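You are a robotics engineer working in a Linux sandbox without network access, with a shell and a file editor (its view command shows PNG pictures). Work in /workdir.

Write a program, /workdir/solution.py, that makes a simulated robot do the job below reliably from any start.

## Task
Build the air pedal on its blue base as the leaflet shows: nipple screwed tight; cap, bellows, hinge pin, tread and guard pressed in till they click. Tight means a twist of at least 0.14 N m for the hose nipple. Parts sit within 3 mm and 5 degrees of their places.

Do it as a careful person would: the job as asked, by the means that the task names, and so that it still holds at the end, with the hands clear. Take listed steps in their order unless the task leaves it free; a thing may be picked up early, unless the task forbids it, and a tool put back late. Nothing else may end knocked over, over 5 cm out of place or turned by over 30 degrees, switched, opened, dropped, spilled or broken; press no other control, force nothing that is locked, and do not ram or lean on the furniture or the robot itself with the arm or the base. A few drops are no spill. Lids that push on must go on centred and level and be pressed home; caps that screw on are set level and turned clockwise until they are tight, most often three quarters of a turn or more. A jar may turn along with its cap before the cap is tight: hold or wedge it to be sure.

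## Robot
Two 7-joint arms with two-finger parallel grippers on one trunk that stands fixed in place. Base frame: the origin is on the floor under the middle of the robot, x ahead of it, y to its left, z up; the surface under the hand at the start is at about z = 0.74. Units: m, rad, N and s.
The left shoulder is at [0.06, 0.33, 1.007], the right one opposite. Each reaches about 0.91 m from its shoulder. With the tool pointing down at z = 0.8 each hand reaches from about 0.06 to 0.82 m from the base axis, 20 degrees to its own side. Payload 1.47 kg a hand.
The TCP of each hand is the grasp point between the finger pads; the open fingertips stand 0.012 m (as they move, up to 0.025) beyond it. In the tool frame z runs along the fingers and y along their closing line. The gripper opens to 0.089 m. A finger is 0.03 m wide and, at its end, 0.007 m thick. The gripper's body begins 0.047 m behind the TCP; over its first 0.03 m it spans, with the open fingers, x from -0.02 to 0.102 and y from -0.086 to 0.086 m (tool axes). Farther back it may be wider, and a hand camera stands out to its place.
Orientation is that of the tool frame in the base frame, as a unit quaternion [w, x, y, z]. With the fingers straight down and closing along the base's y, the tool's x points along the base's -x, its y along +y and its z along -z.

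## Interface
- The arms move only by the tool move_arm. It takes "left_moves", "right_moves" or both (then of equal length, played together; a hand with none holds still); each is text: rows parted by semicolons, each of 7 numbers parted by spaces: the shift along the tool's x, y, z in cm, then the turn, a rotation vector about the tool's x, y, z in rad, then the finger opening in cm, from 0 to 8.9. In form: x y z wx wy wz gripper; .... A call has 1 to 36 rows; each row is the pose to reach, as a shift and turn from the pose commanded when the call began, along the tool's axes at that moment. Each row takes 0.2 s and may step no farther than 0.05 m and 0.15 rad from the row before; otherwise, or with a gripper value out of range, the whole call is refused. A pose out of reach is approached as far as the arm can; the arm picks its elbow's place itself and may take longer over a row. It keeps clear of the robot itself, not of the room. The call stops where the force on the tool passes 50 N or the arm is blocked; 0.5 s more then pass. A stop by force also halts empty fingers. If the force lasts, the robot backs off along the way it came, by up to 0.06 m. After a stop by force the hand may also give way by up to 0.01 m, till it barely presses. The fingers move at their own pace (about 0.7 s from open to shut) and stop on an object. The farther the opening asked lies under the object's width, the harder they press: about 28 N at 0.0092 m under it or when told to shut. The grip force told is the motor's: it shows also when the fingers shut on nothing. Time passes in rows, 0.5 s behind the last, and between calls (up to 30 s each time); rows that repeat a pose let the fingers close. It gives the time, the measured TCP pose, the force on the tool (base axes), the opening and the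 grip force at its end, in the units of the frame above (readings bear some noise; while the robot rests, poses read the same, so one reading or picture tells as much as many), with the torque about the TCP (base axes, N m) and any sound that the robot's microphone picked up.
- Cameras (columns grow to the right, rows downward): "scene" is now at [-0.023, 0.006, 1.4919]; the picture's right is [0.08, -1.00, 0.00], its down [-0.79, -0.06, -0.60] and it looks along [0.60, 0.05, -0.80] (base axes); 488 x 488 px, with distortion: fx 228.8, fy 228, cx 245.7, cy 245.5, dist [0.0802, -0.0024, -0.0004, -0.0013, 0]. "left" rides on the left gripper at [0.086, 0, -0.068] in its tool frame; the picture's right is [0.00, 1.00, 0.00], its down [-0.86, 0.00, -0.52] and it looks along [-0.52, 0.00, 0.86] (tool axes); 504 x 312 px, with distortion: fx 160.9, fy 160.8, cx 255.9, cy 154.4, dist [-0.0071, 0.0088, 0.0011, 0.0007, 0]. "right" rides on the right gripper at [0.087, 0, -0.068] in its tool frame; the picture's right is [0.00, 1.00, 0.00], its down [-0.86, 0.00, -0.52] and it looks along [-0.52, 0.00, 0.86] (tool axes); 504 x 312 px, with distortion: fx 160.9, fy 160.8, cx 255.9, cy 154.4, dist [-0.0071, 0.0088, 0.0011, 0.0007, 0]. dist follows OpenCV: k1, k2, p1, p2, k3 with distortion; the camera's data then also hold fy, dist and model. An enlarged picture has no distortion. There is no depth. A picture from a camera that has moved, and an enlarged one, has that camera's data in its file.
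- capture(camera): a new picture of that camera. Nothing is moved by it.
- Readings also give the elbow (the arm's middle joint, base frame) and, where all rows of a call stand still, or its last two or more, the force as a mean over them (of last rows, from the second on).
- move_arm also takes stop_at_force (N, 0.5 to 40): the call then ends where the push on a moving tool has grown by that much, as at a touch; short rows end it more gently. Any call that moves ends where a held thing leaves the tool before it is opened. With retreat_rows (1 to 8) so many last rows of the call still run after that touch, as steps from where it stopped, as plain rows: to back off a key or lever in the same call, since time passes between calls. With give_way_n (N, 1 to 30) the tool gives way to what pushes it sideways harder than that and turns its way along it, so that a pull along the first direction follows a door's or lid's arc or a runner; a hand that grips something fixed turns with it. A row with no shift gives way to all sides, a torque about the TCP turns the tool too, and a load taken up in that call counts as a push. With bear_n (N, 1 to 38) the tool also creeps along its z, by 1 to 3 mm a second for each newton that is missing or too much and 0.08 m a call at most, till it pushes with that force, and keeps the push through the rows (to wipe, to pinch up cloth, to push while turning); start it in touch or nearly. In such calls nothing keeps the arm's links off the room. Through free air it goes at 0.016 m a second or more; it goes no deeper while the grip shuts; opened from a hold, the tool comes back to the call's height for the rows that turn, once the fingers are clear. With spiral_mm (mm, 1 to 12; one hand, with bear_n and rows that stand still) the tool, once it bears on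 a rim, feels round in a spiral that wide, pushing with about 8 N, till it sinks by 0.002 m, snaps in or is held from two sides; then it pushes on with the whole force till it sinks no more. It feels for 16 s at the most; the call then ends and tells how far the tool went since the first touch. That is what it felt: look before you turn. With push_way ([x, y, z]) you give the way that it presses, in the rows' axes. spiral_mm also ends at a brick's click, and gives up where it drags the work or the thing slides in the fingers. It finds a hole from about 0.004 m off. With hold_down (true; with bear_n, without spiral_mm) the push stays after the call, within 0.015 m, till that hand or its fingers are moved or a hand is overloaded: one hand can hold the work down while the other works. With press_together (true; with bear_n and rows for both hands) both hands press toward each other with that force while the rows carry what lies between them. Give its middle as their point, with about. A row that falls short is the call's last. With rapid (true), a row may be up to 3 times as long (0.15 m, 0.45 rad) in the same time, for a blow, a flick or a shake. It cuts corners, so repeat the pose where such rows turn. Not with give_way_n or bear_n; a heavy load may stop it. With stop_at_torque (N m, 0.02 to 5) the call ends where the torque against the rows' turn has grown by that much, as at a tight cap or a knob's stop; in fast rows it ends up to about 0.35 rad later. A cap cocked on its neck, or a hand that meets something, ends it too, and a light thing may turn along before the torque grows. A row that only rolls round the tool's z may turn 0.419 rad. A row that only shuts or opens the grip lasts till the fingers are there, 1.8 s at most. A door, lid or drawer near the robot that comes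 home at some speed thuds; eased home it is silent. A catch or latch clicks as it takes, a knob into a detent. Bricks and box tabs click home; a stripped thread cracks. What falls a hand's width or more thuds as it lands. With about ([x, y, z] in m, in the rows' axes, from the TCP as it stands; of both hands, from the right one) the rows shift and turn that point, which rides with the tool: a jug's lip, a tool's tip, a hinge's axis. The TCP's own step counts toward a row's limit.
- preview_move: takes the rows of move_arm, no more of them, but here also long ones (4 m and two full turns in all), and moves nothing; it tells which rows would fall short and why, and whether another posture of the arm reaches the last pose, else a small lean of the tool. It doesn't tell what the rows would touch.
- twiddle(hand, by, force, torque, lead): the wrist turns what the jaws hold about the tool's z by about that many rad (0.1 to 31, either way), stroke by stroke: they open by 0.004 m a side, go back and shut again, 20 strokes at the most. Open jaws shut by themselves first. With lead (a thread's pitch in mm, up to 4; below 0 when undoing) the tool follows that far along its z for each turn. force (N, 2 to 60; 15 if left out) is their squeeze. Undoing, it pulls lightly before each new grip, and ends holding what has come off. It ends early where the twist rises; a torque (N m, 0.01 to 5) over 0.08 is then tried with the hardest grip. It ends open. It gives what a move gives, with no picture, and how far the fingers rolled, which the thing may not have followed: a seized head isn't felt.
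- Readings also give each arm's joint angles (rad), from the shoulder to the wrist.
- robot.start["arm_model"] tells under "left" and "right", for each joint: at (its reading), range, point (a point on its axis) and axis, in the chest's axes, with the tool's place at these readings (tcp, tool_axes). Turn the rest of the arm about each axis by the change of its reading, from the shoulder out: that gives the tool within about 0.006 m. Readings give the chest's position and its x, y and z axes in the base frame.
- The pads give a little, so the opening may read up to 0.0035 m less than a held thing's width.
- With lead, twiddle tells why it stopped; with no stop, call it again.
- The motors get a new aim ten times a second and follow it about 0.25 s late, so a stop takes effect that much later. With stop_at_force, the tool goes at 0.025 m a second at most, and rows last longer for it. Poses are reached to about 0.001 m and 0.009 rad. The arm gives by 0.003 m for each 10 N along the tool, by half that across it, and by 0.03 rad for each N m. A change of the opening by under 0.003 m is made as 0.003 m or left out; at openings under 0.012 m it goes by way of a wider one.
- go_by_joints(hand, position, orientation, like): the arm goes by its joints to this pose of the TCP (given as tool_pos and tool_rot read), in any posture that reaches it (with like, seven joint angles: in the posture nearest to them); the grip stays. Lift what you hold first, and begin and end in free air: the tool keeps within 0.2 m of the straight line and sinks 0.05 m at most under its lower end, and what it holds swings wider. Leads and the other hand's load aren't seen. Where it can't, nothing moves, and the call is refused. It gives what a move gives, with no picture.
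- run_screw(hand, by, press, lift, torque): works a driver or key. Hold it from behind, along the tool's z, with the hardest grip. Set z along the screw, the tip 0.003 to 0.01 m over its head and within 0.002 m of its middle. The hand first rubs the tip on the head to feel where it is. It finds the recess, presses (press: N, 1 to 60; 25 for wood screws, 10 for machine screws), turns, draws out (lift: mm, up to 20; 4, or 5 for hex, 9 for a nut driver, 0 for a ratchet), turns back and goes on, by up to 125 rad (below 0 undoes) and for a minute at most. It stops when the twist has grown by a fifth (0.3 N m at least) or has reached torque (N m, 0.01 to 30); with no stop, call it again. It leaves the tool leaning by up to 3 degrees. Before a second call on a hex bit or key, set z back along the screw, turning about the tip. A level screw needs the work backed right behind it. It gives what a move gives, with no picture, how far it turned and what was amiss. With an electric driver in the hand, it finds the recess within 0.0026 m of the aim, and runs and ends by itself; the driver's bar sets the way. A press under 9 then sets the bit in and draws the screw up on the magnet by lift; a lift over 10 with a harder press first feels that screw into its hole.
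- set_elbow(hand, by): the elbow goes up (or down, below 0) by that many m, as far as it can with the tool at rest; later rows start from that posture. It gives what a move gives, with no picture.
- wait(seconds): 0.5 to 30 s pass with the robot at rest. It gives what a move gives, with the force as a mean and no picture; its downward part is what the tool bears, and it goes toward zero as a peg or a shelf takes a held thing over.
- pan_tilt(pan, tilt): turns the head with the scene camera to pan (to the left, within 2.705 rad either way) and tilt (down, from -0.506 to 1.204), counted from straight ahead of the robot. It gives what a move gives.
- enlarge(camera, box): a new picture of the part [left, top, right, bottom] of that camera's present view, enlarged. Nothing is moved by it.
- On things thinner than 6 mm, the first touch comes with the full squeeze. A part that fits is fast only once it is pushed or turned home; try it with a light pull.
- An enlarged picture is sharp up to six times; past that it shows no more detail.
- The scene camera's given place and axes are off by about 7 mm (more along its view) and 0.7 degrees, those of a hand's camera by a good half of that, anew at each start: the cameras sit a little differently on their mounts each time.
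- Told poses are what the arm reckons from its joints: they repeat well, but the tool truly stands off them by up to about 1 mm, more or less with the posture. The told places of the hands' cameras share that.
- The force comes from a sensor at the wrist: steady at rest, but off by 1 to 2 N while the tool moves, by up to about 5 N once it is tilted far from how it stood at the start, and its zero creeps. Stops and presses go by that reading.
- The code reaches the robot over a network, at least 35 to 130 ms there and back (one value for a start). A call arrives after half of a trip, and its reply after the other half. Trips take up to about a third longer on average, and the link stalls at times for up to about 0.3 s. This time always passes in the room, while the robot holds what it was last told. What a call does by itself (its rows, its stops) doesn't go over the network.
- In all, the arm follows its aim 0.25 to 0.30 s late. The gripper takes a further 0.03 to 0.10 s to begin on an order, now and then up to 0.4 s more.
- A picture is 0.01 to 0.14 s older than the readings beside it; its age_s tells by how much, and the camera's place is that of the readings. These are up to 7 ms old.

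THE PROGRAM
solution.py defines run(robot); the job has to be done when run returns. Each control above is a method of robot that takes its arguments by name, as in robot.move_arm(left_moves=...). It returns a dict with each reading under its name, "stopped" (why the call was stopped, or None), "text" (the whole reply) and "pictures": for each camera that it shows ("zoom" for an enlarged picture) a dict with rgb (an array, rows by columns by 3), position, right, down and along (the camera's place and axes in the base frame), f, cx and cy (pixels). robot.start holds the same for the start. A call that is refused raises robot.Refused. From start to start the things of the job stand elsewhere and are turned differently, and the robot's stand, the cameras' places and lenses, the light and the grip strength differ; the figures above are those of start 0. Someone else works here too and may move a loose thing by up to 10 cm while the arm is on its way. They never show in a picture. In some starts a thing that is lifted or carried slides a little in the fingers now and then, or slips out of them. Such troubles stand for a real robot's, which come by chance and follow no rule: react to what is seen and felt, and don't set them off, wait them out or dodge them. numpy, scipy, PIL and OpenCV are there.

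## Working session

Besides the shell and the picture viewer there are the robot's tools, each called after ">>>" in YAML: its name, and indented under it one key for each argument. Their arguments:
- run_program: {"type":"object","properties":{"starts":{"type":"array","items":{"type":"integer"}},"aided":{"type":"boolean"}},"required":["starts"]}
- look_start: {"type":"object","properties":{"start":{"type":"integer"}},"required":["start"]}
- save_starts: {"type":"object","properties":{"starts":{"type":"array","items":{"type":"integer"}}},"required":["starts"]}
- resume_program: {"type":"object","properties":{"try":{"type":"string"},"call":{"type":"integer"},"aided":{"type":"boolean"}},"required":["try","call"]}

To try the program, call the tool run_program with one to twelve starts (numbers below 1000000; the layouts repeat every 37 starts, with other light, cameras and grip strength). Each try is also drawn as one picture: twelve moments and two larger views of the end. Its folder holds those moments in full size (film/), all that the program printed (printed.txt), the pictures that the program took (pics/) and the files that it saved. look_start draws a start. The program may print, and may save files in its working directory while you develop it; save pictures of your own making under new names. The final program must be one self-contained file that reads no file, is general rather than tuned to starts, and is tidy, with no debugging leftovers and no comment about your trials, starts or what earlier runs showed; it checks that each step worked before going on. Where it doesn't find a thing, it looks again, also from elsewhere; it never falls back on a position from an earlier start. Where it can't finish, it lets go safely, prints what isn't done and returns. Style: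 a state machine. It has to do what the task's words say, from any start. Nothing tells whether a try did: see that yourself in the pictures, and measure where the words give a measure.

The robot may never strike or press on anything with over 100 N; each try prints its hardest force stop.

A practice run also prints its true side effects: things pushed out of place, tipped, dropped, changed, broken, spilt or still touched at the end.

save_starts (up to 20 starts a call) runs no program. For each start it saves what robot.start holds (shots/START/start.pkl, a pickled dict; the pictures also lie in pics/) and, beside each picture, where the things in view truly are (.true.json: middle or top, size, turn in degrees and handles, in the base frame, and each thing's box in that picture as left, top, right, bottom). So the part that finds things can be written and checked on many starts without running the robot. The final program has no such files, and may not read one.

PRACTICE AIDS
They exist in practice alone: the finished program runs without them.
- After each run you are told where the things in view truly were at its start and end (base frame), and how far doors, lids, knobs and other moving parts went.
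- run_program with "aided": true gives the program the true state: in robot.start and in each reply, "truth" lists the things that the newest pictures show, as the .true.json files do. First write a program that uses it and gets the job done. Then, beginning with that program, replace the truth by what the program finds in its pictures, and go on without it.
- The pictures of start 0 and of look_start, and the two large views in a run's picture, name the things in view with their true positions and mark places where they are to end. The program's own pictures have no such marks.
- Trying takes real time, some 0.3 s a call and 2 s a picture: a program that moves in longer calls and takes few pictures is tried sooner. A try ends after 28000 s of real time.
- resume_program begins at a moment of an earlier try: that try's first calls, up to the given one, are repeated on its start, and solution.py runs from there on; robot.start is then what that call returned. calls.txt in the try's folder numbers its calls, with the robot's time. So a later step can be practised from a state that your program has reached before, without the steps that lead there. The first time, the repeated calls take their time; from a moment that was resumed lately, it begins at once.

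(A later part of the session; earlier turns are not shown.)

```bash
cd /workdir && cat src/d_plan.py
```

```text
# ----------------------------------------------------------------------------
# The bench, and how to move over it
# ----------------------------------------------------------------------------

TABLE = 0.74
DOWNWARD = np.diag([-1.0, 1.0, -1.0])
PLAY = 0.018
HOVER = 0.065
LIFT = 0.05
RUN_UP = 0.006
# Ways round an obstacle: so far up, and so far toward the robot.
DETOURS = ((0.02, 0), (0.06, 0), (0.04, 0.06), (0.11, 0), (0.06, 0.14), (0.18, 0))
ROUND = ('nipple', 'cap', 'bellows', 'spring', 'pin')


def on_side(height):
    """A thing lying with its x up and its z along the bench's x."""
    return frame((0, 0, height * MM), rot_z(np.pi) @ rot_y(-np.pi / 2))


def on_head(height):
    return frame((0, 0, height * MM), rot_x(np.pi))


# The ways in which each thing can rest on a level top.
RESTS = {
    'base': [frame()], 'board': [frame()], 'rest': [frame()], 'leaflet': [frame()], 'tread': [frame()],
    'nipple': [on_side(12.2)], 'cap': [on_side(7.4), frame()],
    'bellows': [frame()], 'spring': [frame(), on_side(8.3)],
    'treadle': [frame((0, 0, 13 * MM))], 'pin': [on_side(8)], 'guard': [on_side(25), frame()],
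}

# A way to pinch a part, in its frame. The hand comes along toward, or slopes from that about the closing
# axis (degrees); its lowest corner sinks so far past the point (mm).
Pinch = collections.namedtuple('Pinch', 'point closing toward width slopes sink')
X, Y, Z = np.eye(3)
LEANS = (0, 14, -14, 28, -28, 42, -42)
PINCHES = {
    'nipple': [Pinch((0, 0, z), Y, -X, 24.4, (0, 25, 45, -25, -34, -46, -52), 10) for z in (9, 12, 18)]
              + [Pinch((0, 0, 7), Y, -Z, 24.4, (0, 12, 24), 5.5), Pinch((0, 0, 8.5), Z, -X, 35, LEANS, 6)],
    'cap': [Pinch((0, 0, z), Y, -X, 14.8, (0, 25, 45, -25, -36, -44, -52, -60), 5.5) for z in (11, 14, 16)]
           + [Pinch((0, 0, 13), Y, -Z, 14.8, (0, 14, 28), 8), Pinch((0, 0, 7), Y, Z, 14.8, (0, -33, -46), 8),
              Pinch((0, 0, 9.5), Z, -X, 19, LEANS, 5)],
    'bellows': [Pinch((0, 0, 15), Y, -Z, 44, (0, 14, 28, 42), 9), Pinch((0, 0, 17), Y, -X, 44, (0, -34, -50), 10)],
    'spring': [Pinch((0, 0, 22), Y, -Z, 16.6, (0, 14, 28, 42), 9),
               Pinch((0, 0, 23), Y, -X, 16.6, (0, -25, -33, -46, -52), 6)],
    'pin': [Pinch((0, 0, z), Y, -X, 16, (0, -12), 5.8) for z in (19, 22)]
           + [Pinch((0, 0, 8), Y, -X, 16, (0, 25, -25, 42, -42), 5.5)],
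    'treadle': [Pinch((x, 0, 7), Y, -Z, 58, LEANS, 9) for x in (55, 42, 70)],
    'tread': [Pinch((x, 0, 8), Y, -Z, 48, LEANS + (52, -52), 5) for x in (0, 15, 28)],
    'guard': [Pinch((14, s * 48, 55), Y, -X, 3, (0, 25, 45, -20, -32, -46), 12) for s in SIDES]
             + [Pinch((14, 0, 93.5), Z, -X, 3, LEANS, 12), Pinch((0, 0, 88), X, -Z, 50, LEANS[:5], 10)],
}
KNURL, KNURL_OPEN = Pinch((0, 0, 8), Y, -Z, 24.4, (), 5), 0.036

# How far under a part's width the fingers are told to shut, and how far the soft parts give.
SQUEEZE = collections.defaultdict(lambda: 0.012, bellows=0.011, spring=0.007)
SOFT = {'bellows': 0.011, 'tread': 0.007}

# The steps of the leaflet. A part goes to its seat (in the base's frame) along way. It is free till it is
# within clear of the seat, goes on by itself to within hang, and is then fastened (mm).
Step = collections.namedtuple('Step', 'kind seat way clear hang fasten')
STEPS = [
    Step('nipple', frame((BOSS[0] * MM, 0, 23 * MM)), -Z, 9, 4, 'screw'),
    Step('cap', frame((BOSS[0] * MM, 0, 35 * MM)), -Z, 14, 1.3, 'press'),
    Step('bellows', frame((STUD[0] * MM, 0, 11 * MM)), -Z, 9, 1.3, 'press'),
    Step('spring', frame((POST[0] * MM, POST[1] * MM, 11 * MM)), -Z, 16, 0, None),
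    Step('spring', frame((POST[0] * MM, -POST[1] * MM, 11 * MM)), -Z, 16, 0, None),
    Step('treadle', frame((HINGE[0] * MM, 0, HINGE[1] * MM)), -Z, 28, 0, None),
    Step('pin', frame((HINGE[0] * MM, -38 * MM, HINGE[1] * MM), rot_z(-np.pi / 2)) @ on_side(0), Y, 78.4, 1.3, 'press'),
    Step('tread', frame(((HINGE[0] + np.mean(PEG_HOLES)) * MM, 0, 40.7 * MM)), -Z, 3, 1.3, 'press'),
    Step('guard', frame((SLOT[0] * MM, 0, 11 * MM)), -Z, 14, 1.3, 'press'),
]
SEAT_OF = {step.kind: step.seat for step in STEPS}


def twins(kind):
    """The poses of a part, in its own frame, in which it looks and works the same."""
    count = 16 if kind in ROUND else 2 if kind in ('tread', 'guard') else 1
    turns = [frame(R=rot_z(2 * np.pi * k / count)) for k in range(count)]
    if kind == 'spring':
        turns += [on_head(29.5) @ T for T in turns]
    return np.array(turns)


def like(kind, pose, model):
    """Of the poses in which a part looks the same as at pose, the one that is turned least from the model."""
    alike = pose @ twins(kind)
    pose = alike[np.einsum('nij,ij->n', alike[:, :3, :3], model[:3, :3]).argmax()]
    if kind in ROUND:
        return frame(pose[:3, 3], rot(swing(model[:3, 2], pose[:3, 2])) @ model[:3, :3])
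    return pose


def pinch_pose(pinch, slope, side):
    """The tool's pose in the frame of a part that it pinches."""
    y, z = side * pinch.closing, rot(slope * pinch.closing) @ pinch.toward
    R = np.stack([np.cross(y, z), y, z], 1)
    lean = abs(slope)
    across = (14.5 - pinch.sink * np.sin(lean)) * min(1, lean / rad(25))
    depth = (pinch.sink - (14.5 - across) * np.sin(lean)) / np.cos(lean)
    on_pad = np.array([across * np.sign(R[:, 0] @ pinch.toward), 0, tip_length(pinch.width * MM) / MM - depth])
    return frame((pinch.point - R @ on_pad) * MM, R)


@functools.lru_cache(None)
def holds(kind):
    """All ways to hold a part: poses of the tool in its frame, the widths, and how poor each is."""
    found = []
    for rank, pinch in enumerate(PINCHES[kind]):
        balls = hand_balls(pinch.width * MM + PLAY)
        for slope, side in itertools.product(rad(pinch.slopes), SIDES):
            pose = pinch_pose(pinch, slope, side)
            if (SHAPES[kind].gap(carry(pose, balls[:, :3])) > balls[:, 3] + 0.002).all():
                fault = 0.04 * rank + 0.5 * abs(slope) + 0.5 * (kind in ROUND) * pinch.closing[2]
                found.append((pose, pinch.width * MM, fault))
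    return [np.array(column) for column in zip(*found)]


class Thing:
    """fitted: it sits on the base. glimpse: how it showed in the wide picture in which it was found."""

    def __init__(self, kind, pose):
        self.kind, self.shape, self.pose = kind, SHAPES[kind], pose
        self.fitted = False
        self.glimpse = None

    @property
    def corners(self):
        return carry(self.pose, self.shape.corners)

    @property
    def middle(self):
        return carry(self.pose, self.shape.middle)


def place_balls(poses, balls):
    centres = balls[:, :3] @ poses[:, :3, :3].transpose(0, 2, 1) + poses[:, None, :3, 3]
    return np.concatenate([centres, np.broadcast_to(balls[:, 3:], centres.shape[:2] + (1,))], 2)


def backed(poses, distance):
    """Tool poses drawn back along their fingers."""
    return poses @ frame((0, 0, -distance))


def spread_for(width):
    return min(width + PLAY, WIDEST)


# tool is where the hand takes the part, and hold that pose in the part's frame.
Plan = collections.namedtuple('Plan', 'cost arm width tool hold stopover')


class Bench:
    """What stands where, and how much room that leaves for a hand. shunned: tool poses that did not work."""

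    def __init__(self):
        self.things = []
        self.base = None
        self.surroundings = []
        self.sides = (-0.45, 0.45)
        self.shunned = []

    def fence(self, base):
        """Keeps the hands off the other jobs at the two sides of the base."""
        motor = block((50, 400), (-800, -545), (0, 200))
        cord = prism(np.vstack([arc((190, -425), 85, 0, 180, 9), [(120, -570), (275, -570)]]), 0, 13)
        plug = block((232, 288), (-490, -385), (0, 26))
        side_job = block((20, 120), (430, 900), (0, 220))
        side_parts = block((-300, 120), (440, 900), (0, 35))
        self.surroundings = [(Shape([solid]), frame(base.pose[:3, 3]))
                             for solid in (motor, cord, plug, side_job, side_parts)]
        self.sides = base.pose[1, 3] + np.array([-0.47, 0.385])

    def move_base(self, pose):
        for thing in self.things:
            if thing.fitted:
                thing.pose = pose @ np.linalg.solve(self.base.pose, thing.pose)
        self.base.pose = pose

    def within(self, places):
        x, y = places[..., 0], places[..., 1]
        return (x > 0.29) & (x < 1.0) & (y > self.sides[0]) & (y < self.sides[1])

    def besides(self, *things):
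        return [thing for thing in self.things if thing not in things]

    def all(self, *kinds):
        return [thing for thing in self.things if thing.kind in kinds]

    def forget(self, *things):
        self.things = self.besides(*things)

    def obstacles(self, without=()):
        return self.surroundings + [(t.shape, t.pose) for t in self.things if t not in without]

    def gaps(self, balls, without=(), enough=0.01):
        """For each set of balls, its clearance from the table and from every obstacle."""
        flat = balls.reshape(-1, 4)
        lows, highs = (np.ascontiguousarray(flat.T[:3] + s * (flat[:, 3] + enough)) for s in (-1, 1))
        gaps = [(balls[..., 2] - balls[..., 3]).min(1) - TABLE]
        for shape, pose in self.obstacles(without):
            corners = carry(pose, shape.corners)
            near = np.nonzero(((lows < corners.max(0)[:, None]) & (highs > corners.min(0)[:, None])).all(0))[0]
            gap = np.full(len(flat), enough)
            if len(near):
                radii = flat[near, 3]
                gap[near] = shape.gap(carry(inv(pose), flat[near, :3]), radii + enough) - radii
            gaps.append(gap.reshape(balls.shape[:2]).min(1))
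        return np.stack(gaps, 1)

    def crowding(self, poses, opening, without=(), least=0.0012):
        """How tight it is for a hand at each pose: 0 if free, infinite if it would touch."""
        gaps = self.gaps(place_balls(poses, hand_balls(opening)), without)
        cost = np.sum(np.maximum(0, 1 - gaps / np.r_[0.004, [0.010] * (gaps.shape[1] - 1)]) ** 2, 1)
        return np.where(gaps.min(1) > least, cost, np.inf)

    def effort(self, arm, poses):
        """The strain of an arm at each pose, infinite if it cannot be there."""
        postures, strain = arm.chain.inverse(poses)
        free = self.gaps(arm.chain.link_balls(postures)).min(1) > 0.005
        off_trunk = backed(poses, 0.25)[:, 0, 3] > 0.22
        return np.where(free & off_trunk, strain, np.inf)

    def access(self, arm, thing, poses, widths, rise, least=0.0012):
        """The cost of taking or leaving a thing with the tool at each pose; it comes or goes by rise."""
        cost = np.where(poses[:, 2, 2] < -0.3, 0.0, np.inf)
        if thing.kind in ROUND:
            cost[np.abs(poses[:, 2, 1]) > 0.3] = np.inf
        if abs(unit(rise)[2]) < 0.5:
            # Hand and camera stay behind a part that goes in sideways: the other hand stands ahead of it.
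            cost[(poses[:, :3, 0] @ unit(rise) < 0) | (poses[:, :3, 2] @ unit(rise) > 0.1)] = np.inf
        for pose in self.shunned:
            cost += 1.5 * ((np.linalg.norm(poses[:, :3, 3] - pose[:3, 3], axis=1) < 0.012)
                           & (np.einsum('nij,ij->n', poses[:, :3, :3], pose[:3, :3]) > 2.92))
        lifted = shifted(poses, rise)
        for width in np.unique(widths):
            wide = spread_for(width)
            for where, opening, without in (
                    (poses, width, [thing]), (poses, wide, []), (lifted, width, [thing]),
                    (backed(poses, 0.025), wide, [thing]), (shifted(poses, rise / 2), width, [thing]),
                    (backed(poses, HOVER), wide, [thing])):
                todo = np.nonzero((widths == width) & np.isfinite(cost))[0]
                if len(todo):
                    cost[todo] += 0.4 * self.crowding(where[todo], opening, without, least)
        for where in (poses, lifted, backed(poses, HOVER)):
            todo = np.nonzero(np.isfinite(cost))[0]
            if len(todo):
                cost[todo] += 0.4 * self.effort(arm, where[todo])
        return cost

    def costs(self, arm, thing, places, which, rise=LIFT * UP):
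        """For a thing at each of the places and each chosen hold: the least cost, that tool pose, that hold."""
        poses, widths, _ = holds(thing.kind)
        alike = twins(thing.kind)[None]
        grips = np.broadcast_to(alike @ poses[which, None], (len(places), len(which)) + alike.shape[1:])
        tools = places[:, None, None] @ grips
        widths = np.broadcast_to(widths[which][None, :, None], tools.shape[:3])
        cost = self.access(arm, thing, tools.reshape(-1, 4, 4), widths.ravel(), rise).reshape(tools.shape[:3])
        best = cost.argmin(2)[..., None, None, None]
        return cost.min(2), np.take_along_axis(tools, best, 2)[:, :, 0], np.take_along_axis(grips, best, 2)[:, :, 0]

    def options(self, arms, thing, place, rise=LIFT * UP):
        """For each arm: the cost of every hold of a thing at a place, the tool poses and the holds."""
        faults = holds(thing.kind)[2]
        found = {}
        for arm in arms:
            cost, tools, grips = self.costs(arm, thing, place[None], np.arange(len(faults)), rise)
            found[arm] = cost[0] + faults / 2, tools[0], grips[0]
        return found

    def free_places(self, thing):
        """Poses in which a thing could be put down in the open, handy for the arms."""
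        spots = np.array([(x, y, TABLE) for x in np.arange(0.42, 0.66, 0.03) for y in np.arange(-0.42, 0.43, 0.03)])
        obstacles = self.obstacles([thing])
        room = np.min([shape.gap(carry(inv(pose), spots + 0.005 * UP)) for shape, pose in obstacles], axis=0)
        room -= thing.shape.radius
        chosen = []
        for side in SIDES:
            merit = np.minimum(room, 0.07) - 0.12 * np.linalg.norm(spots[:, :2] - (0.5, side * 0.22), axis=1)
            best = np.where((room > 0.01) & (spots[:, 1] * side > 0), merit, -np.inf)
            chosen += [spots[best.argmax()]] * bool(np.isfinite(best.max()))
        places = []
        for spot, rest in itertools.product(chosen, RESTS[thing.kind]):
            centred = shifted(rest, -carry(rest, thing.shape.middle) * [1, 1, 0])
            count = 1 if thing.kind in ROUND and abs(rest[2, 2]) > 0.5 else 12
            places += [frame(spot, rot_z(2 * np.pi * k / count)) @ centred for k in range(count)]
        return np.array(places).reshape(-1, 4, 4)

    def plan(self, arms, thing, seat, rise, placing):
        """How to take a thing so that one of the placing arms can bring it to its seat; at worst at infinite cost.

        If no good hold serves both ends, the plan leads to a place where it can be taken anew."""
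        leave, take = self.options(placing, thing, seat, rise), self.options(arms, thing, thing.pose)
        plans, widths = [], holds(thing.kind)[1]
        for arm in placing:
            cost, tools, grips = take[arm]
            k = (cost + leave[arm][0]).argmin()
            plans.append(Plan(cost[k] + leave[arm][0][k], arm, widths[k], tools[k], grips[k], None))
        if min(plan.cost for plan in plans) > 1.6:
            places, onward = self.stopovers(thing, leave)
            for arm, (cost, tools, grips) in take.items():
                which = [k for k in np.argsort(cost)[:16] if np.isfinite(cost[k])]
                if which and len(places):
                    total = 0.5 * (self.costs(arm, thing, places, which)[0] + cost[which]) + onward[:, None] + 0.8
                    i, j = np.unravel_index(total.argmin(), total.shape)
                    plans.append(Plan(total[i, j], arm, widths[which[j]], tools[which[j]], grips[which[j]], places[i]))
        return min(plans, key=lambda plan: plan.cost)

    def stopovers(self, thing, leave):
        """Free places from which a thing can go on to its seat, and the cost of that."""
        places = self.free_places(thing)
        onward = np.full(len(places), np.inf)
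        for arm, (cost, _, _) in leave.items():
            which = [k for k in np.argsort(cost)[:32:2] if np.isfinite(cost[k])]
            if which and len(places):
                onward = np.minimum(onward, (self.costs(arm, thing, places, which)[0] + cost[which]).min(1))
        good = onward < min(onward.min(initial=np.inf) + 1.0, 1e3)
        return places[good], onward[good]

    def allows(self, arm, thing, tool, plan):
        """Whether a plan still works with the tool at a slightly different pose."""
        return np.isfinite(self.access(arm, thing, tool[None], np.array([plan.width]), LIFT * UP, 0.0)[0])

    def drop_off(self, arm, places, rise):
        """Of the places for the thing that an arm holds, the one that suits its hold best; None if none does."""
        thing = arm.load
        places = (np.array(places)[:, None] @ twins(thing.kind)).reshape(-1, 4, 4)
        widths = np.full(len(places), max(arm.opening, 0.003))
        cost = self.access(arm, thing, places @ arm.hold, widths, rise, least=-0.0005)
        return places[cost.argmin()] if np.isfinite(cost.min()) else None

    def slides(self, thing):
        """The ways (m) by which a thing can slide along the table without running into another."""
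        rim, found = np.insert(carry(thing.pose, thing.shape.rim), 3, 0.0, axis=1), []
        lengths = np.arange(0, 0.101, 0.0125)
        for yaw in rad(np.arange(0, 360, 30)):
            way = rot_z(yaw) @ X
            gaps = self.gaps(rim + lengths[:, None, None] * np.r_[way, 0], [thing])[:, 1:]
            free = (gaps > np.minimum(gaps[0] - 0.001, 0.003)).all(1)
            free &= self.within(thing.middle + lengths[:, None] * way)
            found += [length * way for length in lengths[np.cumprod(free) > 0][2::2]]
        return found

    def pushing(self, arm, thing, slide):
        """The cost and the first pose of the best way for shut fingers to slide a thing."""
        way, balls = unit(slide), hand_balls(0.0)
        outward = unit(np.cross(thing.middle - arm.chain.points[0], UP))
        low, high = thing.corners[:, 2].min(), thing.corners[:, 2].max()
        poses = []
        for lean, yaw, height in itertools.product((0, 15, 30, 42), range(0, 360, 45), (0.003, 0.012)):
            R = rot(rad(lean) * outward) @ rot_z(heading(way) + rad(yaw)) @ DOWNWARD
            centres = balls[:, :3] @ R.T
            bottom = (centres[:, 2] - balls[:, 3]).min()
            reaching = centres[:, 2] - balls[:, 3] - bottom < high - low - height
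            if height < 0.55 * (high - low):
                front = centres[reaching] @ way + balls[reaching, 3]
                nose = centres[reaching][front > front.max() - 0.002].mean(0)
                rear = ((thing.middle - thing.corners) @ way).max()
                place = thing.middle - nose - way * (rear + RUN_UP + front.max() - nose @ way)
                poses.append(frame((*place[:2], low + height - bottom), R))
        poses = np.array(poses)
        cost = 2 * (1 + poses[:, 2, 2]) + self.crowding(shifted(poses, 0.03 * UP), 0.0)
        for share in (0, 0.5, 1):
            cost += 0.4 * self.crowding(shifted(poses, share * (slide + RUN_UP * way)), 0.0, [thing])
        for shift in (0 * UP, LIFT * UP, slide):
            cost += 0.4 * self.effort(arm, shifted(poses, shift))
        return cost.min(), poses[cost.argmin()]

    def shove(self, arms, thing):
        """The arm, the first pose and the slide that best bring a thing to where it can be taken; or None."""
        found, start = [], thing.pose
        for slide in self.slides(thing):
            pushes = [(*self.pushing(arm, thing, slide), arm) for arm in arms]
            cost, pose, arm = min(pushes, key=lambda push: push[0])
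            if np.isfinite(cost):
                thing.pose = shifted(start, slide)
                take = min(costs.min() for costs, _, _ in self.options(arms, thing, thing.pose).values())
                far = min(np.linalg.norm(thing.middle - other.chain.points[0]) for other in arms)
                thing.pose = start
                found.append((min(take, 3) + 0.3 * cost + 12 * far + 8 * np.linalg.norm(slide), arm, pose, slide))
        return min(found, key=lambda shove: shove[0])[1:] if found else None

    def tips_at(self, arms, thing, point, way, opening):
        """The arm and the pose that best bring the fingertips to a point on a thing, to push it along way."""
        if abs(way[2]) > 0.5:
            yaws, leans = rad(np.arange(0, 360, 20)), rad([0, 15, -15, 30, -30, 42, -42])
            turns = [rot_z(yaw) @ rot_y(lean) @ DOWNWARD for yaw in yaws for lean in leans]
        else:
            turns = [rot(lean * np.cross(way, UP)) @ rot_z(heading(way)) @ DOWNWARD
                     for lean in rad([20, 12, 30])]
        edges = [(14.5 * MM * np.sign(np.round(R[:, 0] @ way, 3)), 0, tip_length(opening)) for R in turns]
        poses = np.array([frame(point - R @ edge, R) for R, edge in zip(turns, edges)])
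        cost = 3 * (1 + poses[:, 2, 2]) + self.crowding(poses, opening, [thing])
        cost += self.crowding(shifted(poses, 0.03 * UP - 0.012 * way), opening)
        found = []
        for rank, arm in enumerate(arms):
            total = cost + 0.3 * rank + 0.5 * sum(self.effort(arm, shifted(poses, dz * UP)) for dz in (-0.005, 0.042))
            found.append((total.min(), rank, arm, poses[total.argmin()]))
        if not np.isfinite(min(found)[0]):
            raise Setback('no fingertip can get to the ' + thing.kind)
        return min(found)[2:]

    def stroke(self, arms, thing, seat):
        """The arm, the first pose and the angle of the clockwise stroke that best turns a part on its seat."""
        yaws, found = rad(np.arange(180, -180, -10)), []
        for (rank, arm), slope in itertools.product(enumerate(arms), (0, 12, -12, 24, -24, 36, -36, 46, -46)):
            hold = pinch_pose(KNURL, rad(slope), 1)
            poses = np.array([seat @ frame(R=rot_z(yaw)) @ hold for yaw in yaws])
            postures = arm.chain.inverse(poses)[0]
            cost = self.effort(arm, poses) + self.effort(arm, backed(poses, 0.05))
            cost += self.crowding(poses, KNURL_OPEN, [thing, self.base])
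            cost[~np.isfinite(self.crowding(poses, KNURL_OPEN, [thing]))] = np.inf
            cost[np.abs(postures - np.roll(postures, 1, 0)).max(1) > 0.6] = np.inf
            for first, count in itertools.product(range(36), range(6, 17)):
                run = np.arange(first, first + count) % 36
                found.append((cost[run].mean() / 2 + cost[run].max() / 4 + 16 / count + abs(slope) / 60 + 0.2 * rank,
                              len(found), arm, poses[first], rad(10) * (count - 1)))
        if not np.isfinite(min(found)[0]):
            raise Setback('no hand can turn the ' + thing.kind)
        return min(found)[2:]

    def outlook(self, arm, target, yaws, distance=0.22):
        """A pose from which a hand's camera sees a point past the fingers, turned by one of the yaws."""
        outward = unit(np.cross(target - arm.chain.points[0], UP))
        sight = np.array([0.087 - 0.25 * distance, 0, 0.97 * distance - 0.068])
        turns = [(lean, rot(rad(lean) * outward) @ rot_z(yaw) @ DOWNWARD) for lean in (0, 15, 30) for yaw in yaws]
        poses = np.array([frame(target - R @ sight, R) for _, R in turns])
        cost = self.effort(arm, poses) + self.crowding(poses, WIDEST) + [lean / 100 for lean, _ in turns]
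        if not np.isfinite(cost.min()):
            raise Setback('the %s hand cannot look there' % arm.side)
        return poses[cost.argmin()]

    def bulk(self, arm, poses):
        """Balls that cover a hand and its load at each pose."""
        balls = hand_balls(arm.opening)
        if arm.load:
            balls = np.vstack([balls, np.insert(carry(inv(arm.hold), arm.load.shape.rim), 3, 0.001, axis=1)])
        return place_balls(poses, balls)

    def stand_off(self, arm, room=0.012):
        """Takes a hand that is close to something into free air, the way that has most room."""
        def gaps(poses):
            return np.minimum(self.gaps(self.bulk(arm, poses), [arm.load], room + 0.02).min(1), room)
        for _ in range(3):
            if gaps(arm.pose[None])[0] >= room:
                return
            merits, ways = [], [UP, -arm.pose[:3, 2], unit(UP + arm.homeward(arm.pose[:3, 3]))]
            for way in ways:
                poses = np.array([shifted(arm.pose, way * distance) for distance in (0.008, 0.016, 0.028, 0.04)])
                merits.append(gaps(poses).sum() + np.isfinite(arm.chain.inverse(poses[-1:], arm.joints)[1][0]))
            arm.line(shifted(arm.aim, 0.04 * ways[np.argmax(merits)]), pace=0.01)

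    def route(self, arm, start, end, splits=3):
        """Postures through which an arm gets from start to end with room to spare."""
        path = np.linspace(start, end, 25)
        poses = arm.chain.forward(path)[0]
        balls = np.concatenate([self.bulk(arm, poses), arm.chain.link_balls(path)], 1)
        gaps = self.gaps(balls, [arm.load], 0.03).min(1)
        places = poses[:, :3, 3]
        tight = gaps.min() < min(0.02, 0.8 * gaps[0], 0.8 * gaps[-1])
        sags = places[:, 2].min() < min(places[0, 2], places[-1, 2]) - 0.035
        strays = np.linalg.norm(places - np.linspace(places[0], places[-1], 25), axis=1).max() > 0.17
        if not (tight or sags or strays or np.abs(end - start).max() > 2.8):
            return [end]
        k = int(np.clip(gaps.argmin(), 3, 21)) if tight else 12
        middle = np.linspace(places[0], places[-1], 25)[k]
        for rise, retreat in DETOURS if splits else ():
            place = (places[k] + middle) / 2 + retreat * arm.homeward(middle)
            place[2] = max(places[k, 2], middle[2]) + rise
            via, strain = arm.chain.inverse(frame(place, poses[k, :3, :3])[None], path[k])
            if np.isfinite(strain[0]):
                legs = [self.route(arm, a, b, splits - 1) for a, b in ((start, via[0]), (via[0], end))]
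                if all(legs):
                    return legs[0] + legs[1]
        return []

    def travel(self, arm, goal):
        """Takes a hand through free air to a pose."""
        postures, strain = arm.chain.inverse(goal[None])
        for room in (0.012, 0.06) if np.isfinite(strain[0]) else ():
            self.stand_off(arm, room)
            stages = self.route(arm, arm.joints, postures[0])
            if stages:
                break
        else:
            raise Setback('the %s arm has no free way' % arm.side)
        for k, posture in enumerate(stages, 1):
            if not arm.swing_to(goal if k == len(stages) else arm.chain.forward(posture[None])[0][0], posture):
                raise Setback('the %s arm was stopped: %s' % (arm.side, arm.stopped))

    def park(self, arm):
        side = 1 if arm.side == 'left' else -1
        goal = frame((0.33, side * 0.47, 0.98), rot_z(side * np.pi / 2) @ DOWNWARD)
        if apart(arm.pose, goal)[0] > 0.02:
            self.travel(arm, goal)
```

```bash
cd /workdir && sed -n 483,503p runs/040_start28/log.txt | cut -c1-220; python3 dev/ov.py 40_28 2 1 70 73; ls runs/040_start28/film | head -20
```

```text
SHOVE step 4 spring  [calls 254 views 70 real 611s] l tilt 0 yaw 89 camv
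      t: 423.7 r J p[592.4 -131.1 874.4] F[-0.3 -0.4 -0.7] M[0.07 -0.06 -0.01] o35.1/0  
      t: 425.9 r r2 p[592.3 -130.0 874.6] F[-0.2 0.0 -0.3] M[0.02 -0.03 -0.01] o88.9/0  
    ~ true spring [574.0 -94.0 748.0] yaw -161.0 tilt 90 mine [576.7 -96.7 748.3]
    ~ true spring [607.0 113.0 766.0] yaw 160.0 tilt 0 mine [576.7 -96.7 748.3]
    ~ true base [594.0 100.0 763.0] yaw -90.0 tilt 0 
   seek v70 right spring 0.91 at [575.5 -95.5 748.2] moved [-1.2 1.2 -0.0][0.0 0.0 0.3]
   plan spring left cost inf w 17 tilt 89 yaw -80 camv 
   shove right tilt 42 yaw 68 camv [-25.0 -43.3 0.0]
      t: 433.5 r r1 p[592.4 -130.0 874.6] F[0.0 0.0 -0.3] M[0.03 -0.02 -0.01] o0.0/22  
      t: 435.6 r J p[665.5 16.2 953.1] F[-1.5 0.8 -0.1] M[-0.09 -0.16 -0.13] o0.0/22  
      t: 437.9 r J p[672.4 29.2 821.9] F[-1.9 0.3 -0.8] M[-0.02 -0.33 -0.06] o0.0/23  
      t: 438.8 r r2 p[672.2 29.3 821.5] F[-1.7 -0.3 -0.7] M[0.04 -0.29 -0.01] o0.0/23  
      t: 442.4 r r14 p[672.0 29.7 770.8] F[-2.3 -0.3 -0.9] M[0.06 -0.39 -0.03] o0.0/23  
      t: 445.7 r r14 p[644.2 -18.6 771.0] F[-1.9 -0.1 -0.5] M[0.02 -0.29 -0.03] o0.0/22  
      t: 446.5 r r1 p[645.5 -17.6 771.0] F[-2.2 0.0 -0.8] M[0.02 -0.36 -0.06] o0.0/23  
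      t: 448.3 r r6 p[645.5 -17.8 821.1] F[-1.8 -0.1 -1.0] M[0.03 -0.32 -0.03] o0.0/23  
SURVEY step 4 spring  [calls 264 views 71 real 652s] r tilt 42 yaw 68 camv
      t: 450.7 r J p[560.6 -226.6 1008.3] F[-1.8 -0.1 -0.1] M[0.01 -0.26 -0.04] o0.0/23  
      t: 453.1 r J p[329.8 -469.9 979.9] F[-0.1 -0.4 -0.8] M[0.07 -0.03 -0.01] o0.0/23  
   base v71 scene [0.78] at [595.0 99.1 740.0] 0.1 moved [0.0 -0.0 0.0][-0.0 -0.0 0.0]
00_0s.png
01_44s.png
02_94s.png
03_146s.png
04_234s.png
05_361s.png
06_497s.png
07_654s.png
08_811s.png
09_1010s.png
10_1256s.png
11_1484s.png
```

View /tmp/m.png

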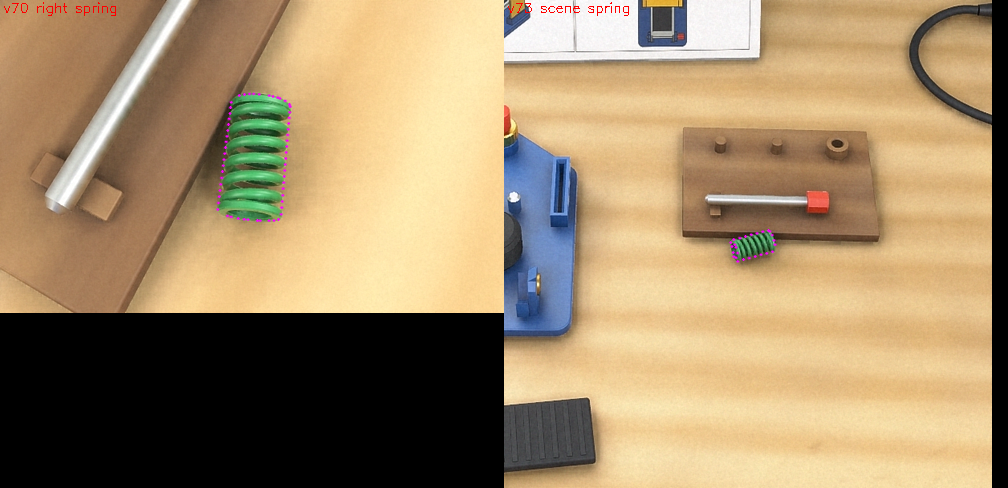

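```bash
cd /workdir && cat src/b_shapes.py src/c_arm.py; cat dev/planall.py
```

```text
# ----------------------------------------------------------------------------
# What the things look like (mm, each in its own frame)
# ----------------------------------------------------------------------------

SIDES = (1, -1)
BOSS, STUD, POST, SLOT, HINGE = (79, 0), (-29, 0), (14, 13), (26, 48), (-74, 32)
PEG_HOLES = (29.3, 85.3)


def mirrored(half):
    return np.vstack([half, np.asarray(half) * [1, -1]])


def oblong(x, y, z):
    return [(x[0], y[0], z), (x[1], y[0], z), (x[1], y[1], z), (x[0], y[1], z)]


def base_shape():
    """Origin under the middle of the plate, x toward the boss."""
    def plate(inset, z):
        half = np.vstack([arc((-87, 48), 12 - inset, 90, 180), arc((49, 48), 12 - inset, 50, 90, 4),
                          arc((79.5, 0), 19.5 - inset, 4, 48)])
        return np.insert(mirrored(half), 2, z, axis=1)

    solids = [Solid(np.vstack([plate(0, 2), plate(0, 10), plate(1, 11)]), 1),
              lathe([(6, 11), (6, 18.5), (4.5, 20)], STUD, drawn=1), lathe([(11.9, 11), (11.9, 23)], BOSS),
              lathe([(8, -38), (8, -36)], HINGE, axis=1)]
    marks = [Mark(ring(4.55, 23, BOSS), UP), Mark(ring(5.3, -38, HINGE, axis=1), (0, -1, 0))]
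    for s in SIDES:
        solids += [lathe([(5, 11), (5, 25), (3, 27)], (POST[0], s * POST[1]), drawn=1),
                   block((-4, 56), (s * 41.5, s * 54.5), (11, 25)),
                   prism([(-87, 11), (-61, 11), (-63, 38), (-69, 42), (-79, 42), (-85, 38)], s * 30, s * 36, axis=1),
                   prism([(s * 30, 42), (s * 36, 42), (s * 36, 47)], -79, -69, axis=0)]
        solids += [prism([(-74, 11), (-74, 13.5), (x, 27.3), (x, 11)], s * 21, s * 29.8, axis=1) for x in (-88, -60)]
        marks.append(Mark(oblong((-1.5, 53.5), (s * 44, s * 52), 25), UP))
    return Shape(solids, marks)


def treadle_shape():
    """Origin in the middle of the hinge axis, x toward the toe."""
    solids = [block((0, 114.4), (-28.9, 28.9), (8.5, 11.7), drawn=1),
              block((111.9, 114.4), (-28.4, 28.4), (-13, 8.5), drawn=1)]
    marks = [Mark(ring(4.2, 11.7, (x, 0)), UP) for x in PEG_HOLES]
    for s in SIDES:
        solids += [lathe([(13.1, s * 25.3), (13.1, s * 28.7)], axis=1),
                   block((12, 112), (s * 25.5, s * 28.7), (1, 8.5), drawn=1)]
        marks.append(Mark(ring(5, s * 28.7, axis=1), (0, s, 0)))
    return Shape(solids, marks)


def guard_shape():
    """Origin between the feet, z toward the roof, y from leg to leg."""
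    solids = [block((-25, 25), (-40, 40), (92, 95))]
    for s in SIDES:
        solids += [block((-25, 25), (s * 46.5, s * 49.5), (0, 85.5)),
                   prism([(s * 49.5, 85.5), (s * 40, 95), (s * 38.7, 92), (s * 46.5, 84.2)], -25, 25, axis=0)]
    return Shape(solids)


# The round parts have z along their axis, and up once they are fitted.
SHAPES = {
    'base': base_shape(),
    'nipple': Shape([lathe([(3, -9), (4, -8), (4, 0)], drawn=1),
                     lathe([(11, 0), (12.2, 1.3), (12.2, 10.7), (11, 12)], drawn=1),
                     lathe([(3.8, 12), (3.8, 22.5), (2.7, 26)], drawn=1)]),
    'cap': Shape([lathe([(7.4, 0), (7.4, 16.8), (4.5, 18.8)], drawn=1)]),
    'bellows': Shape([lathe([(19, 0), (22, 4), (22, 22), (17, 29)], drawn=1)], [Mark(ring(17, 29), UP)]),
    'spring': Shape([lathe([(8.3, 0), (8.3, 29.5)], drawn=1)], [Mark(ring(5.7, 0), -UP), Mark(ring(5.7, 29.5), UP)]),
    'treadle': treadle_shape(),
    'pin': Shape([lathe([(8.7, 0), (8.7, 15.3)], n=8), lathe([(2.2, -78.4), (3.6, -75.6), (3.6, 0)], drawn=1)]),
    'tread': Shape([block((-43.7, 43.7), (-23.8, 23.8), (2.8, 10.5), drawn=1)]
                   + [lathe([(3, 0), (4, 2.8)], (s * 28, 0), n=8, drawn=0) for s in SIDES]),
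    'guard': guard_shape(),
    'board': Shape([block((-75, 75), (-55, 55), (0, 9)), lathe([(4, 9), (4, 21)], (-47, 32)),
                    lathe([(4, 9), (4, 21)], (-2, 32)), lathe([(9, 9), (9, 21)], (48, 30))]),
    'rest': Shape([block((-50, 50), (-34, 34), (0, 8))]
                  + [block((-39, 39), (s * 9, s * 17), (8, 16)) for s in SIDES]),
    'leaflet': Shape([prism([(0, 0), (3, 0), (137, 265), (134, 265)], -210, 210, axis=1, drawn=1),
                      prism([(6, 0), (193, 0), (130, 250)], -208, 208, axis=1, drawn=0)]),
}

WIDEST = 0.089


def tip_length(opening):
    """How far the fingertips stand beyond the TCP; they swing on links 55 mm long."""
    return np.sqrt(0.055 ** 2 - (opening / 2 - 0.009) ** 2) - 0.030


def finger_joints(opening):
    """Where a finger's tip, its knuckle and the far end of its outer link are (y, z in the tool frame, mm)."""
    tip, share = np.array([opening / 2, tip_length(opening)]) / MM, opening / WIDEST
    return tip, tip + (10, -45), np.array([45 + 34 * share, -38 - 28 * share])


@functools.lru_cache(16)
def hand_shape(opening):
    """The hand as its own camera sees it."""
    tip, knuckle, elbow = finger_joints(opening)
    finger = tip + [(-0.3, 0.7), (9, 0.7), (16, -17), (18, -45), (-0.3, -45)]
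    links = np.array([knuckle + (-8, 8), knuckle + (8, 8), elbow + (4, -2), (elbow[0], -80), (4, -80), (4, -55)])
    return Shape([prism(outline * [s, 1], -half, half, axis=0) for outline, half in ((finger, 16), (links, 9))
                  for s in SIDES] + [block((-22, 22), (-50, 50), (-150, -47))])


def hand_balls(opening):
    """Balls (x, y, z, radius, in the tool frame) that cover the hand."""
    (half, tip), knuckle, elbow = finger_joints(opening)
    finger = list(itertools.product((-14.5, -7, 0, 7, 14.5), (half + 1, half + 5),
                                    tip - np.array([1, 6, 12, 19, 26, 32, 38]), [1]))
    finger += itertools.product((-5, 5), [half + 9.5], tip - np.array([10, 18, 26, 34]), [3])
    finger += itertools.product((-9, 0, 9), [half + 10], tip - np.array([43, 50]), [7])
    finger += [(0, *(knuckle + t * (elbow - knuckle)), 11) for t in (0.33, 0.67, 1)]
    balls = finger + [(x, -y, z, r) for x, y, z, r in finger]
    for z in (-56, -70, -88, -110, -135):
        depth = np.interp(z, (-155, -47), (30, 13))
        balls += itertools.product((-depth, depth), (-44, -29, -15, 0, 15, 29, 44), [z], [12])
    balls += itertools.product((83, 103), (-7, 7), (-70, -91), [12])
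    balls += [(70, 0, -97, 13), (52, 0, -109, 13), (0, 0, -165, 48), (0, 0, -205, 50), (0, 0, -247, 55)]
    return np.array(balls, float) * MM


# ----------------------------------------------------------------------------
# The arms
# ----------------------------------------------------------------------------

class Setback(Exception):
    """A step did not work; it may be tried again."""


class Chain:
    """The kinematics of one arm, for many postures at once."""

    EASY = np.array([0.0, 0.3, 0.0, 1.7, 0.0, 1.2, 0.0])

    def __init__(self, model, chest):
        self.rest = np.array(model['at'])
        self.low, self.high = np.array(model['range']).T
        self.points = carry(chest, model['point'])
        self.axes = unit(np.array(model['axis']) @ chest[:3, :3].T)
        u, _, vt = np.linalg.svd(np.array(model['tool_axes']).T)
        self.tool = chest @ frame(model['tcp'], u @ vt)

    def forward(self, q):
        """Tool poses, and a point on each joint's axis and that axis."""
        T = np.tile(np.eye(4), (len(q), 1, 1))
        points, axes = [], []
        for point, axis, turn in zip(self.points, self.axes, (q - self.rest).T):
            points.append(T[:, :3, :3] @ point + T[:, :3, 3])
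            axes.append(T[:, :3, :3] @ axis)
            step = np.tile(np.eye(4), (len(q), 1, 1))
            step[:, :3, :3] = rot(turn[:, None] * axis)
            step[:, :3, 3] = point - step[:, :3, :3] @ point
            T = T @ step
        return T @ self.tool, np.stack(points, 1), np.stack(axes, 1)

    def inverse(self, poses, seed=None):
        """Postures for the poses, and how strained each is (infinite where there is none)."""
        if seed is None:
            out = poses[:, :3, 3] - 0.2 * poses[:, :3, 2] - self.points[0]
            easy = np.tile(self.EASY, (len(poses), 1))
            easy[:, 0] = -np.arctan2(out[:, 1], out[:, 0])
            q = easy.copy()
            T = self.forward(q)[0]
            q[:, 6] = -rotvec(T[:, :3, :3].transpose(0, 2, 1) @ poses[:, :3, :3])[:, 2]
        else:
            easy = np.broadcast_to(seed, (len(poses), 7))
            q = easy.copy()
        for k in range(26):
            T, points, axes = self.forward(q)
            miss = np.hstack([poses[:, :3, 3] - T[:, :3, 3],
                              0.3 * rotvec(poses[:, :3, :3] @ T[:, :3, :3].transpose(0, 2, 1))])
            J = np.concatenate([np.cross(axes, T[:, None, :3, 3] - points), 0.3 * axes], 2)
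            pull = (easy - q) * [0.2, 0, 0.4, 0, 0.1, 0, 0] * (k < 16)
            want = miss - np.einsum('nji,nj->ni', J, pull)
            damping = (3e-3 if k < 8 else 1e-4) * np.eye(6)
            step = pull + (J @ np.linalg.solve(J.transpose(0, 2, 1) @ J + damping, want[..., None]))[..., 0]
            q += step / np.maximum(1, np.abs(step).max(1, keepdims=True) / 0.5)
        if seed is None:
            q = wrap(q)
        room = np.minimum(q - self.low, self.high - q).min(1)
        strain = (0.1 * np.sum((q[:, [2, 4]] / 1.5) ** 2, 1) + np.maximum(0, 0.6 - room)
                  + 2 * np.maximum(0, 1.0 - q[:, 3]) + np.maximum(0, q[:, 3] - 2.6))
        usable = (np.linalg.norm(miss, axis=1) < 3e-4) & (room > 0.1) & (q[:, 3] > 0.62)
        return q, np.where(usable, strain, np.inf)

    def link_balls(self, q):
        """Balls that cover the forearm."""
        points = self.forward(q)[1]
        share = np.linspace(0, 1, 5)[None, :, None]
        centres = points[:, None, 5] * (1 - share) + points[:, None, 3] * share
        return np.concatenate([centres, np.full(centres.shape[:2] + (1,), 0.07)], 2)


def between(a, b, share):
    w = rotvec(a[:3, :3].T @ b[:3, :3])
    return frame(a[:3, 3] + share * (b[:3, 3] - a[:3, 3]), a[:3, :3] @ rot(share * w))


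def apart(a, b):
    """The distance and the angle between two poses."""
    return np.linalg.norm(a[:3, 3] - b[:3, 3]), np.linalg.norm(rotvec(a[:3, :3].T @ b[:3, :3]))


class Arm:
    """One arm. aim is the pose that it was last told, pose the one that it reads.

    load is the thing in its fingers and hold the tool's pose in that thing's frame."""

    def __init__(self, robot, side):
        self.robot, self.side = robot, side
        start = robot.start
        chest = frame(start['chest position'], np.array(start['chest axes']).T)
        self.chain = Chain(start['arm_model'][side], chest)
        self.note(start)
        self.aim, self.asked = self.pose, WIDEST
        self.load = self.hold = self.first_hold = self.span = None
        self.clicks = 0

    def note(self, reply):
        w, x, y, z = reply[self.side + '_tool_rot']
        self.pose = frame(reply[self.side + '_tool_pos'], Rotation.from_quat([x, y, z, w]).as_matrix())
        self.joints = np.array(reply[self.side + '_joint angles'])
        self.opening, self.squeeze = reply[self.side + '_opening'], reply[self.side + '_grasp_force']
        self.force = np.array(reply[self.side + '_contact_force'])
        self.torque = np.array(reply[self.side + '_ft_torque'])
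        self.stopped, self.text = reply['stopped'], reply['text']

    def order(self, control, **arguments):
        try:
            self.note(control(**arguments))
        except self.robot.Refused as refusal:
            raise Setback('the %s arm refused: %s' % (self.side, refusal))
        self.clicks += 'snap' in self.text or 'click' in self.text
        if self.load:
            self.load.pose = self.pose @ inv(self.hold)

    def play(self, poses, openings=None, **options):
        """Plays the poses as rows. Returns False if it was stopped on the way."""
        openings = np.broadcast_to(self.asked if openings is None else openings, len(poses))
        for first in range(0, len(poses), 36):
            rows = []
            for pose, opening in zip(poses[first:first + 36], openings[first:]):
                step = inv(self.aim) @ pose
                rows.append(' '.join('%.4f' % v for v in (*step[:3, 3] * 100, *rotvec(step[:3, :3]), opening * 100)))
            self.order(self.robot.move_arm, **{self.side + '_moves': ';'.join(rows)}, **options)
            self.asked = opening
            distance, turn = apart(pose, self.pose)
            adrift = distance > 0.012 + 0.001 * np.linalg.norm(self.force) or turn > 0.15
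            self.aim = self.pose if self.stopped or adrift else pose
            if self.stopped:
                return False
        return True

    def rows_to(self, goal, pace=0.04, start=None):
        start = self.aim if start is None else start
        distance, turn = apart(start, goal)
        n = max(1, int(np.ceil(max(distance / pace, turn / 0.14))))
        return [between(start, goal, k / n) for k in range(1, n + 1)]

    def line(self, goal, opening=None, pace=0.04, dwell=0, **options):
        return self.play(self.rows_to(goal, pace) + [goal] * dwell, opening, **options)

    def steer(self, goal, **options):
        """A line that allows for how far the arm stands off its aim."""
        return self.line(goal @ inv(self.pose) @ self.aim, **options)

    def grip(self, opening):
        self.play([self.aim], opening)

    def holding(self):
        return self.squeeze > 1.2 and self.opening > 0.0015

    def take_up(self, thing, hold, span):
        self.load, self.hold, self.first_hold, self.span = thing, hold, hold, span

    def push(self, way, depth, limit, step=0.002, backstop=None):
        """Feels forward, giving way to the sides, till a click, the depth or the force limit. Returns the force.

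        The backstop is another arm that leans back against the push so as to stay where it is."""
        zero, start, clicks = self.force, self.pose[:3, 3], self.clicks
        post = backstop.pose[:3, 3] if backstop else None
        force, aside = 0.0, np.zeros(3)
        for _ in range(70):
            left = depth - (self.pose[:3, 3] - start) @ way
            if left < 0.0003 or force >= limit or self.clicks > clicks:
                break
            if not self.play([shifted(self.aim, way * min(step, left + 0.001) + 0.00015 * aside)]):
                break
            force = (zero - self.force) @ way
            aside = self.force - zero + force * way
            if backstop and force > 5:
                heard = backstop.clicks
                backstop.play([shifted(backstop.aim, np.clip(post - backstop.pose[:3, 3], -0.003, 0.003) * 0.7)])
                self.clicks += backstop.clicks - heard
        return force

    def ease(self):
        """Takes the force off the tool without moving it away."""
        self.line(frame(self.pose[:3, 3], self.aim[:3, :3]), pace=0.01)

    def homeward(self, point):
        """The level direction from a point to the shoulder."""
        return unit((self.chain.points[0] - point) * [1, 1, 0])

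    def twist(self, centre):
        """The torque that the tool feels about an upright line through a point."""
        return self.torque[2] + np.cross(self.pose[:3, 3] - centre, self.force)[2]

    def swing_to(self, goal, posture):
        """Goes by the joints to a pose; where the robot declines that, in rows along the same way."""
        x, y, z, w = Rotation.from_matrix(goal[:3, :3]).as_quat()
        try:
            self.order(self.robot.go_by_joints, hand=self.side, position=goal[:3, 3].tolist(),
                       orientation=[w, x, y, z], like=posture.tolist())
        except Setback:
            rows = [self.aim]
            for pose in [*self.chain.forward(np.linspace(self.joints, posture, 9))[0][1:-1], goal]:
                rows += self.rows_to(pose, start=rows[-1])
            return self.play(rows[1:] + [goal]) and apart(self.pose, goal)[0] < 0.005
        self.aim = self.pose if self.stopped else goal
        return not self.stopped
exec(open('/workdir/dev/ld.py').read())
BASES={11:(0.644,0.05),18:(0.694,0.05),25:(0.644,0.0),30:(0.644,-0.05)}
def world(s):
    it=truth(s); th=true_things(it)
    if not any(t.kind=='base' for t in th): th.append(Thing('base',frame((*BASES[s],TABLE))))
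    b=Bench(); b.things=th; base=b.base=[t for t in th if t.kind=='base'][0]; b.fence(base)
    L=[t for t in it if t['name']=='leaflet']
    if L: R=rot_z(rad(L[0]['yaw']+90)); th.append(Thing('leaflet',frame(np.array([*L[0]['centre'][:2],TABLE])-R@[0.095,0,0],R)))
    else:
        far=[carry(t.pose,t.shape.corners) for t in th]; far=np.vstack(far); far=far[np.abs(far[:,1]-base.pose[1,3])<0.22]
        th.append(Thing('leaflet',frame((max(base.pose[0,3]+0.175,far[:,0].max()+0.008),base.pose[1,3],TABLE))))
    return b,base
def desc(T):
    return 'tilt %3d yaw %4d cam%s'%(np.degrees(angle(T[:3,2],-UP)),np.degrees(heading(-T[:3,0])),'^' if T[2,0]>0.01 else 'v')
def dry(b,arms,first=0):
    out=[]; base=b.base
    for st in STEPS[first:]:
        kind=st.kind; c=[t for t in b.all(kind) if not t.fitted]
        if not c: out.append(kind+'?'); continue
        t=c[0]; seat=base.pose@st.seat; rel=shifted(seat,-st.way*(st.hang)*MM); rise=-st.way*(st.clear+(5 if kind=='pin' else 35))*MM; pl=arms if kind!='pin' else arms[1:]
        o=kind[:3]+kind[6:7]
        for _ in range(4):
            p=b.plan(arms,t,rel,rise,pl); o+=' %s%.1f'%(p.arm.side[0],p.cost)
            if p.cost>4:
                t0=time.time(); s=b.shove(arms,t)
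                if s: o+=' SHOVE(%s %s %s %.0fs)'%(s[0].side[0],np.round(s[2][:2]*1000),desc(s[1]),time.time()-t0); t.pose=shifted(t.pose,s[2]); continue
                o+=' NOSHOVE'; break
            if p.stopover is None: break
            t.pose=p.stopover
        t.pose=seat; t.fitted=True
        try:
            if st.fasten=='screw': a,ps,sw=b.stroke(arms,t,seat); o+=' s%s%d/%d'%(a.side[0],np.degrees(sw),np.degrees(angle(ps[:3,2],-UP)))
            if st.fasten=='press':
                a,T=b.tips_at(pl,t,carry(shifted(seat,-st.way*0.0053),[0,0,t.shape.corners[:,2].max()]),st.way,0.0 if kind in('cap','pin') else 0.013); o+=' p%d'%np.degrees(angle(T[:3,2],-UP)+0.01) if T[2,2]>-0.99 else ''
            if kind=='pin': a,T=b.tips_at(arms[:1],base,carry(base.pose,np.array([-74,37,28])*MM),-Y,0.013); o+=' b'+desc(T)[5:8]
        except Setback as e: o+=' NOFAST'
        out.append(o)
    return '|'.join(out)
if __name__=='__main__':
  for s in map(int,sys.argv[1:]):
    r=Fake(s); arms=[Arm(r,'left'),Arm(r,'right')]; b,base=world(s); t0=time.time(); o=dry(b,arms)
    print(s,'%.0fs'%(time.time()-t0),o,flush=True)
```

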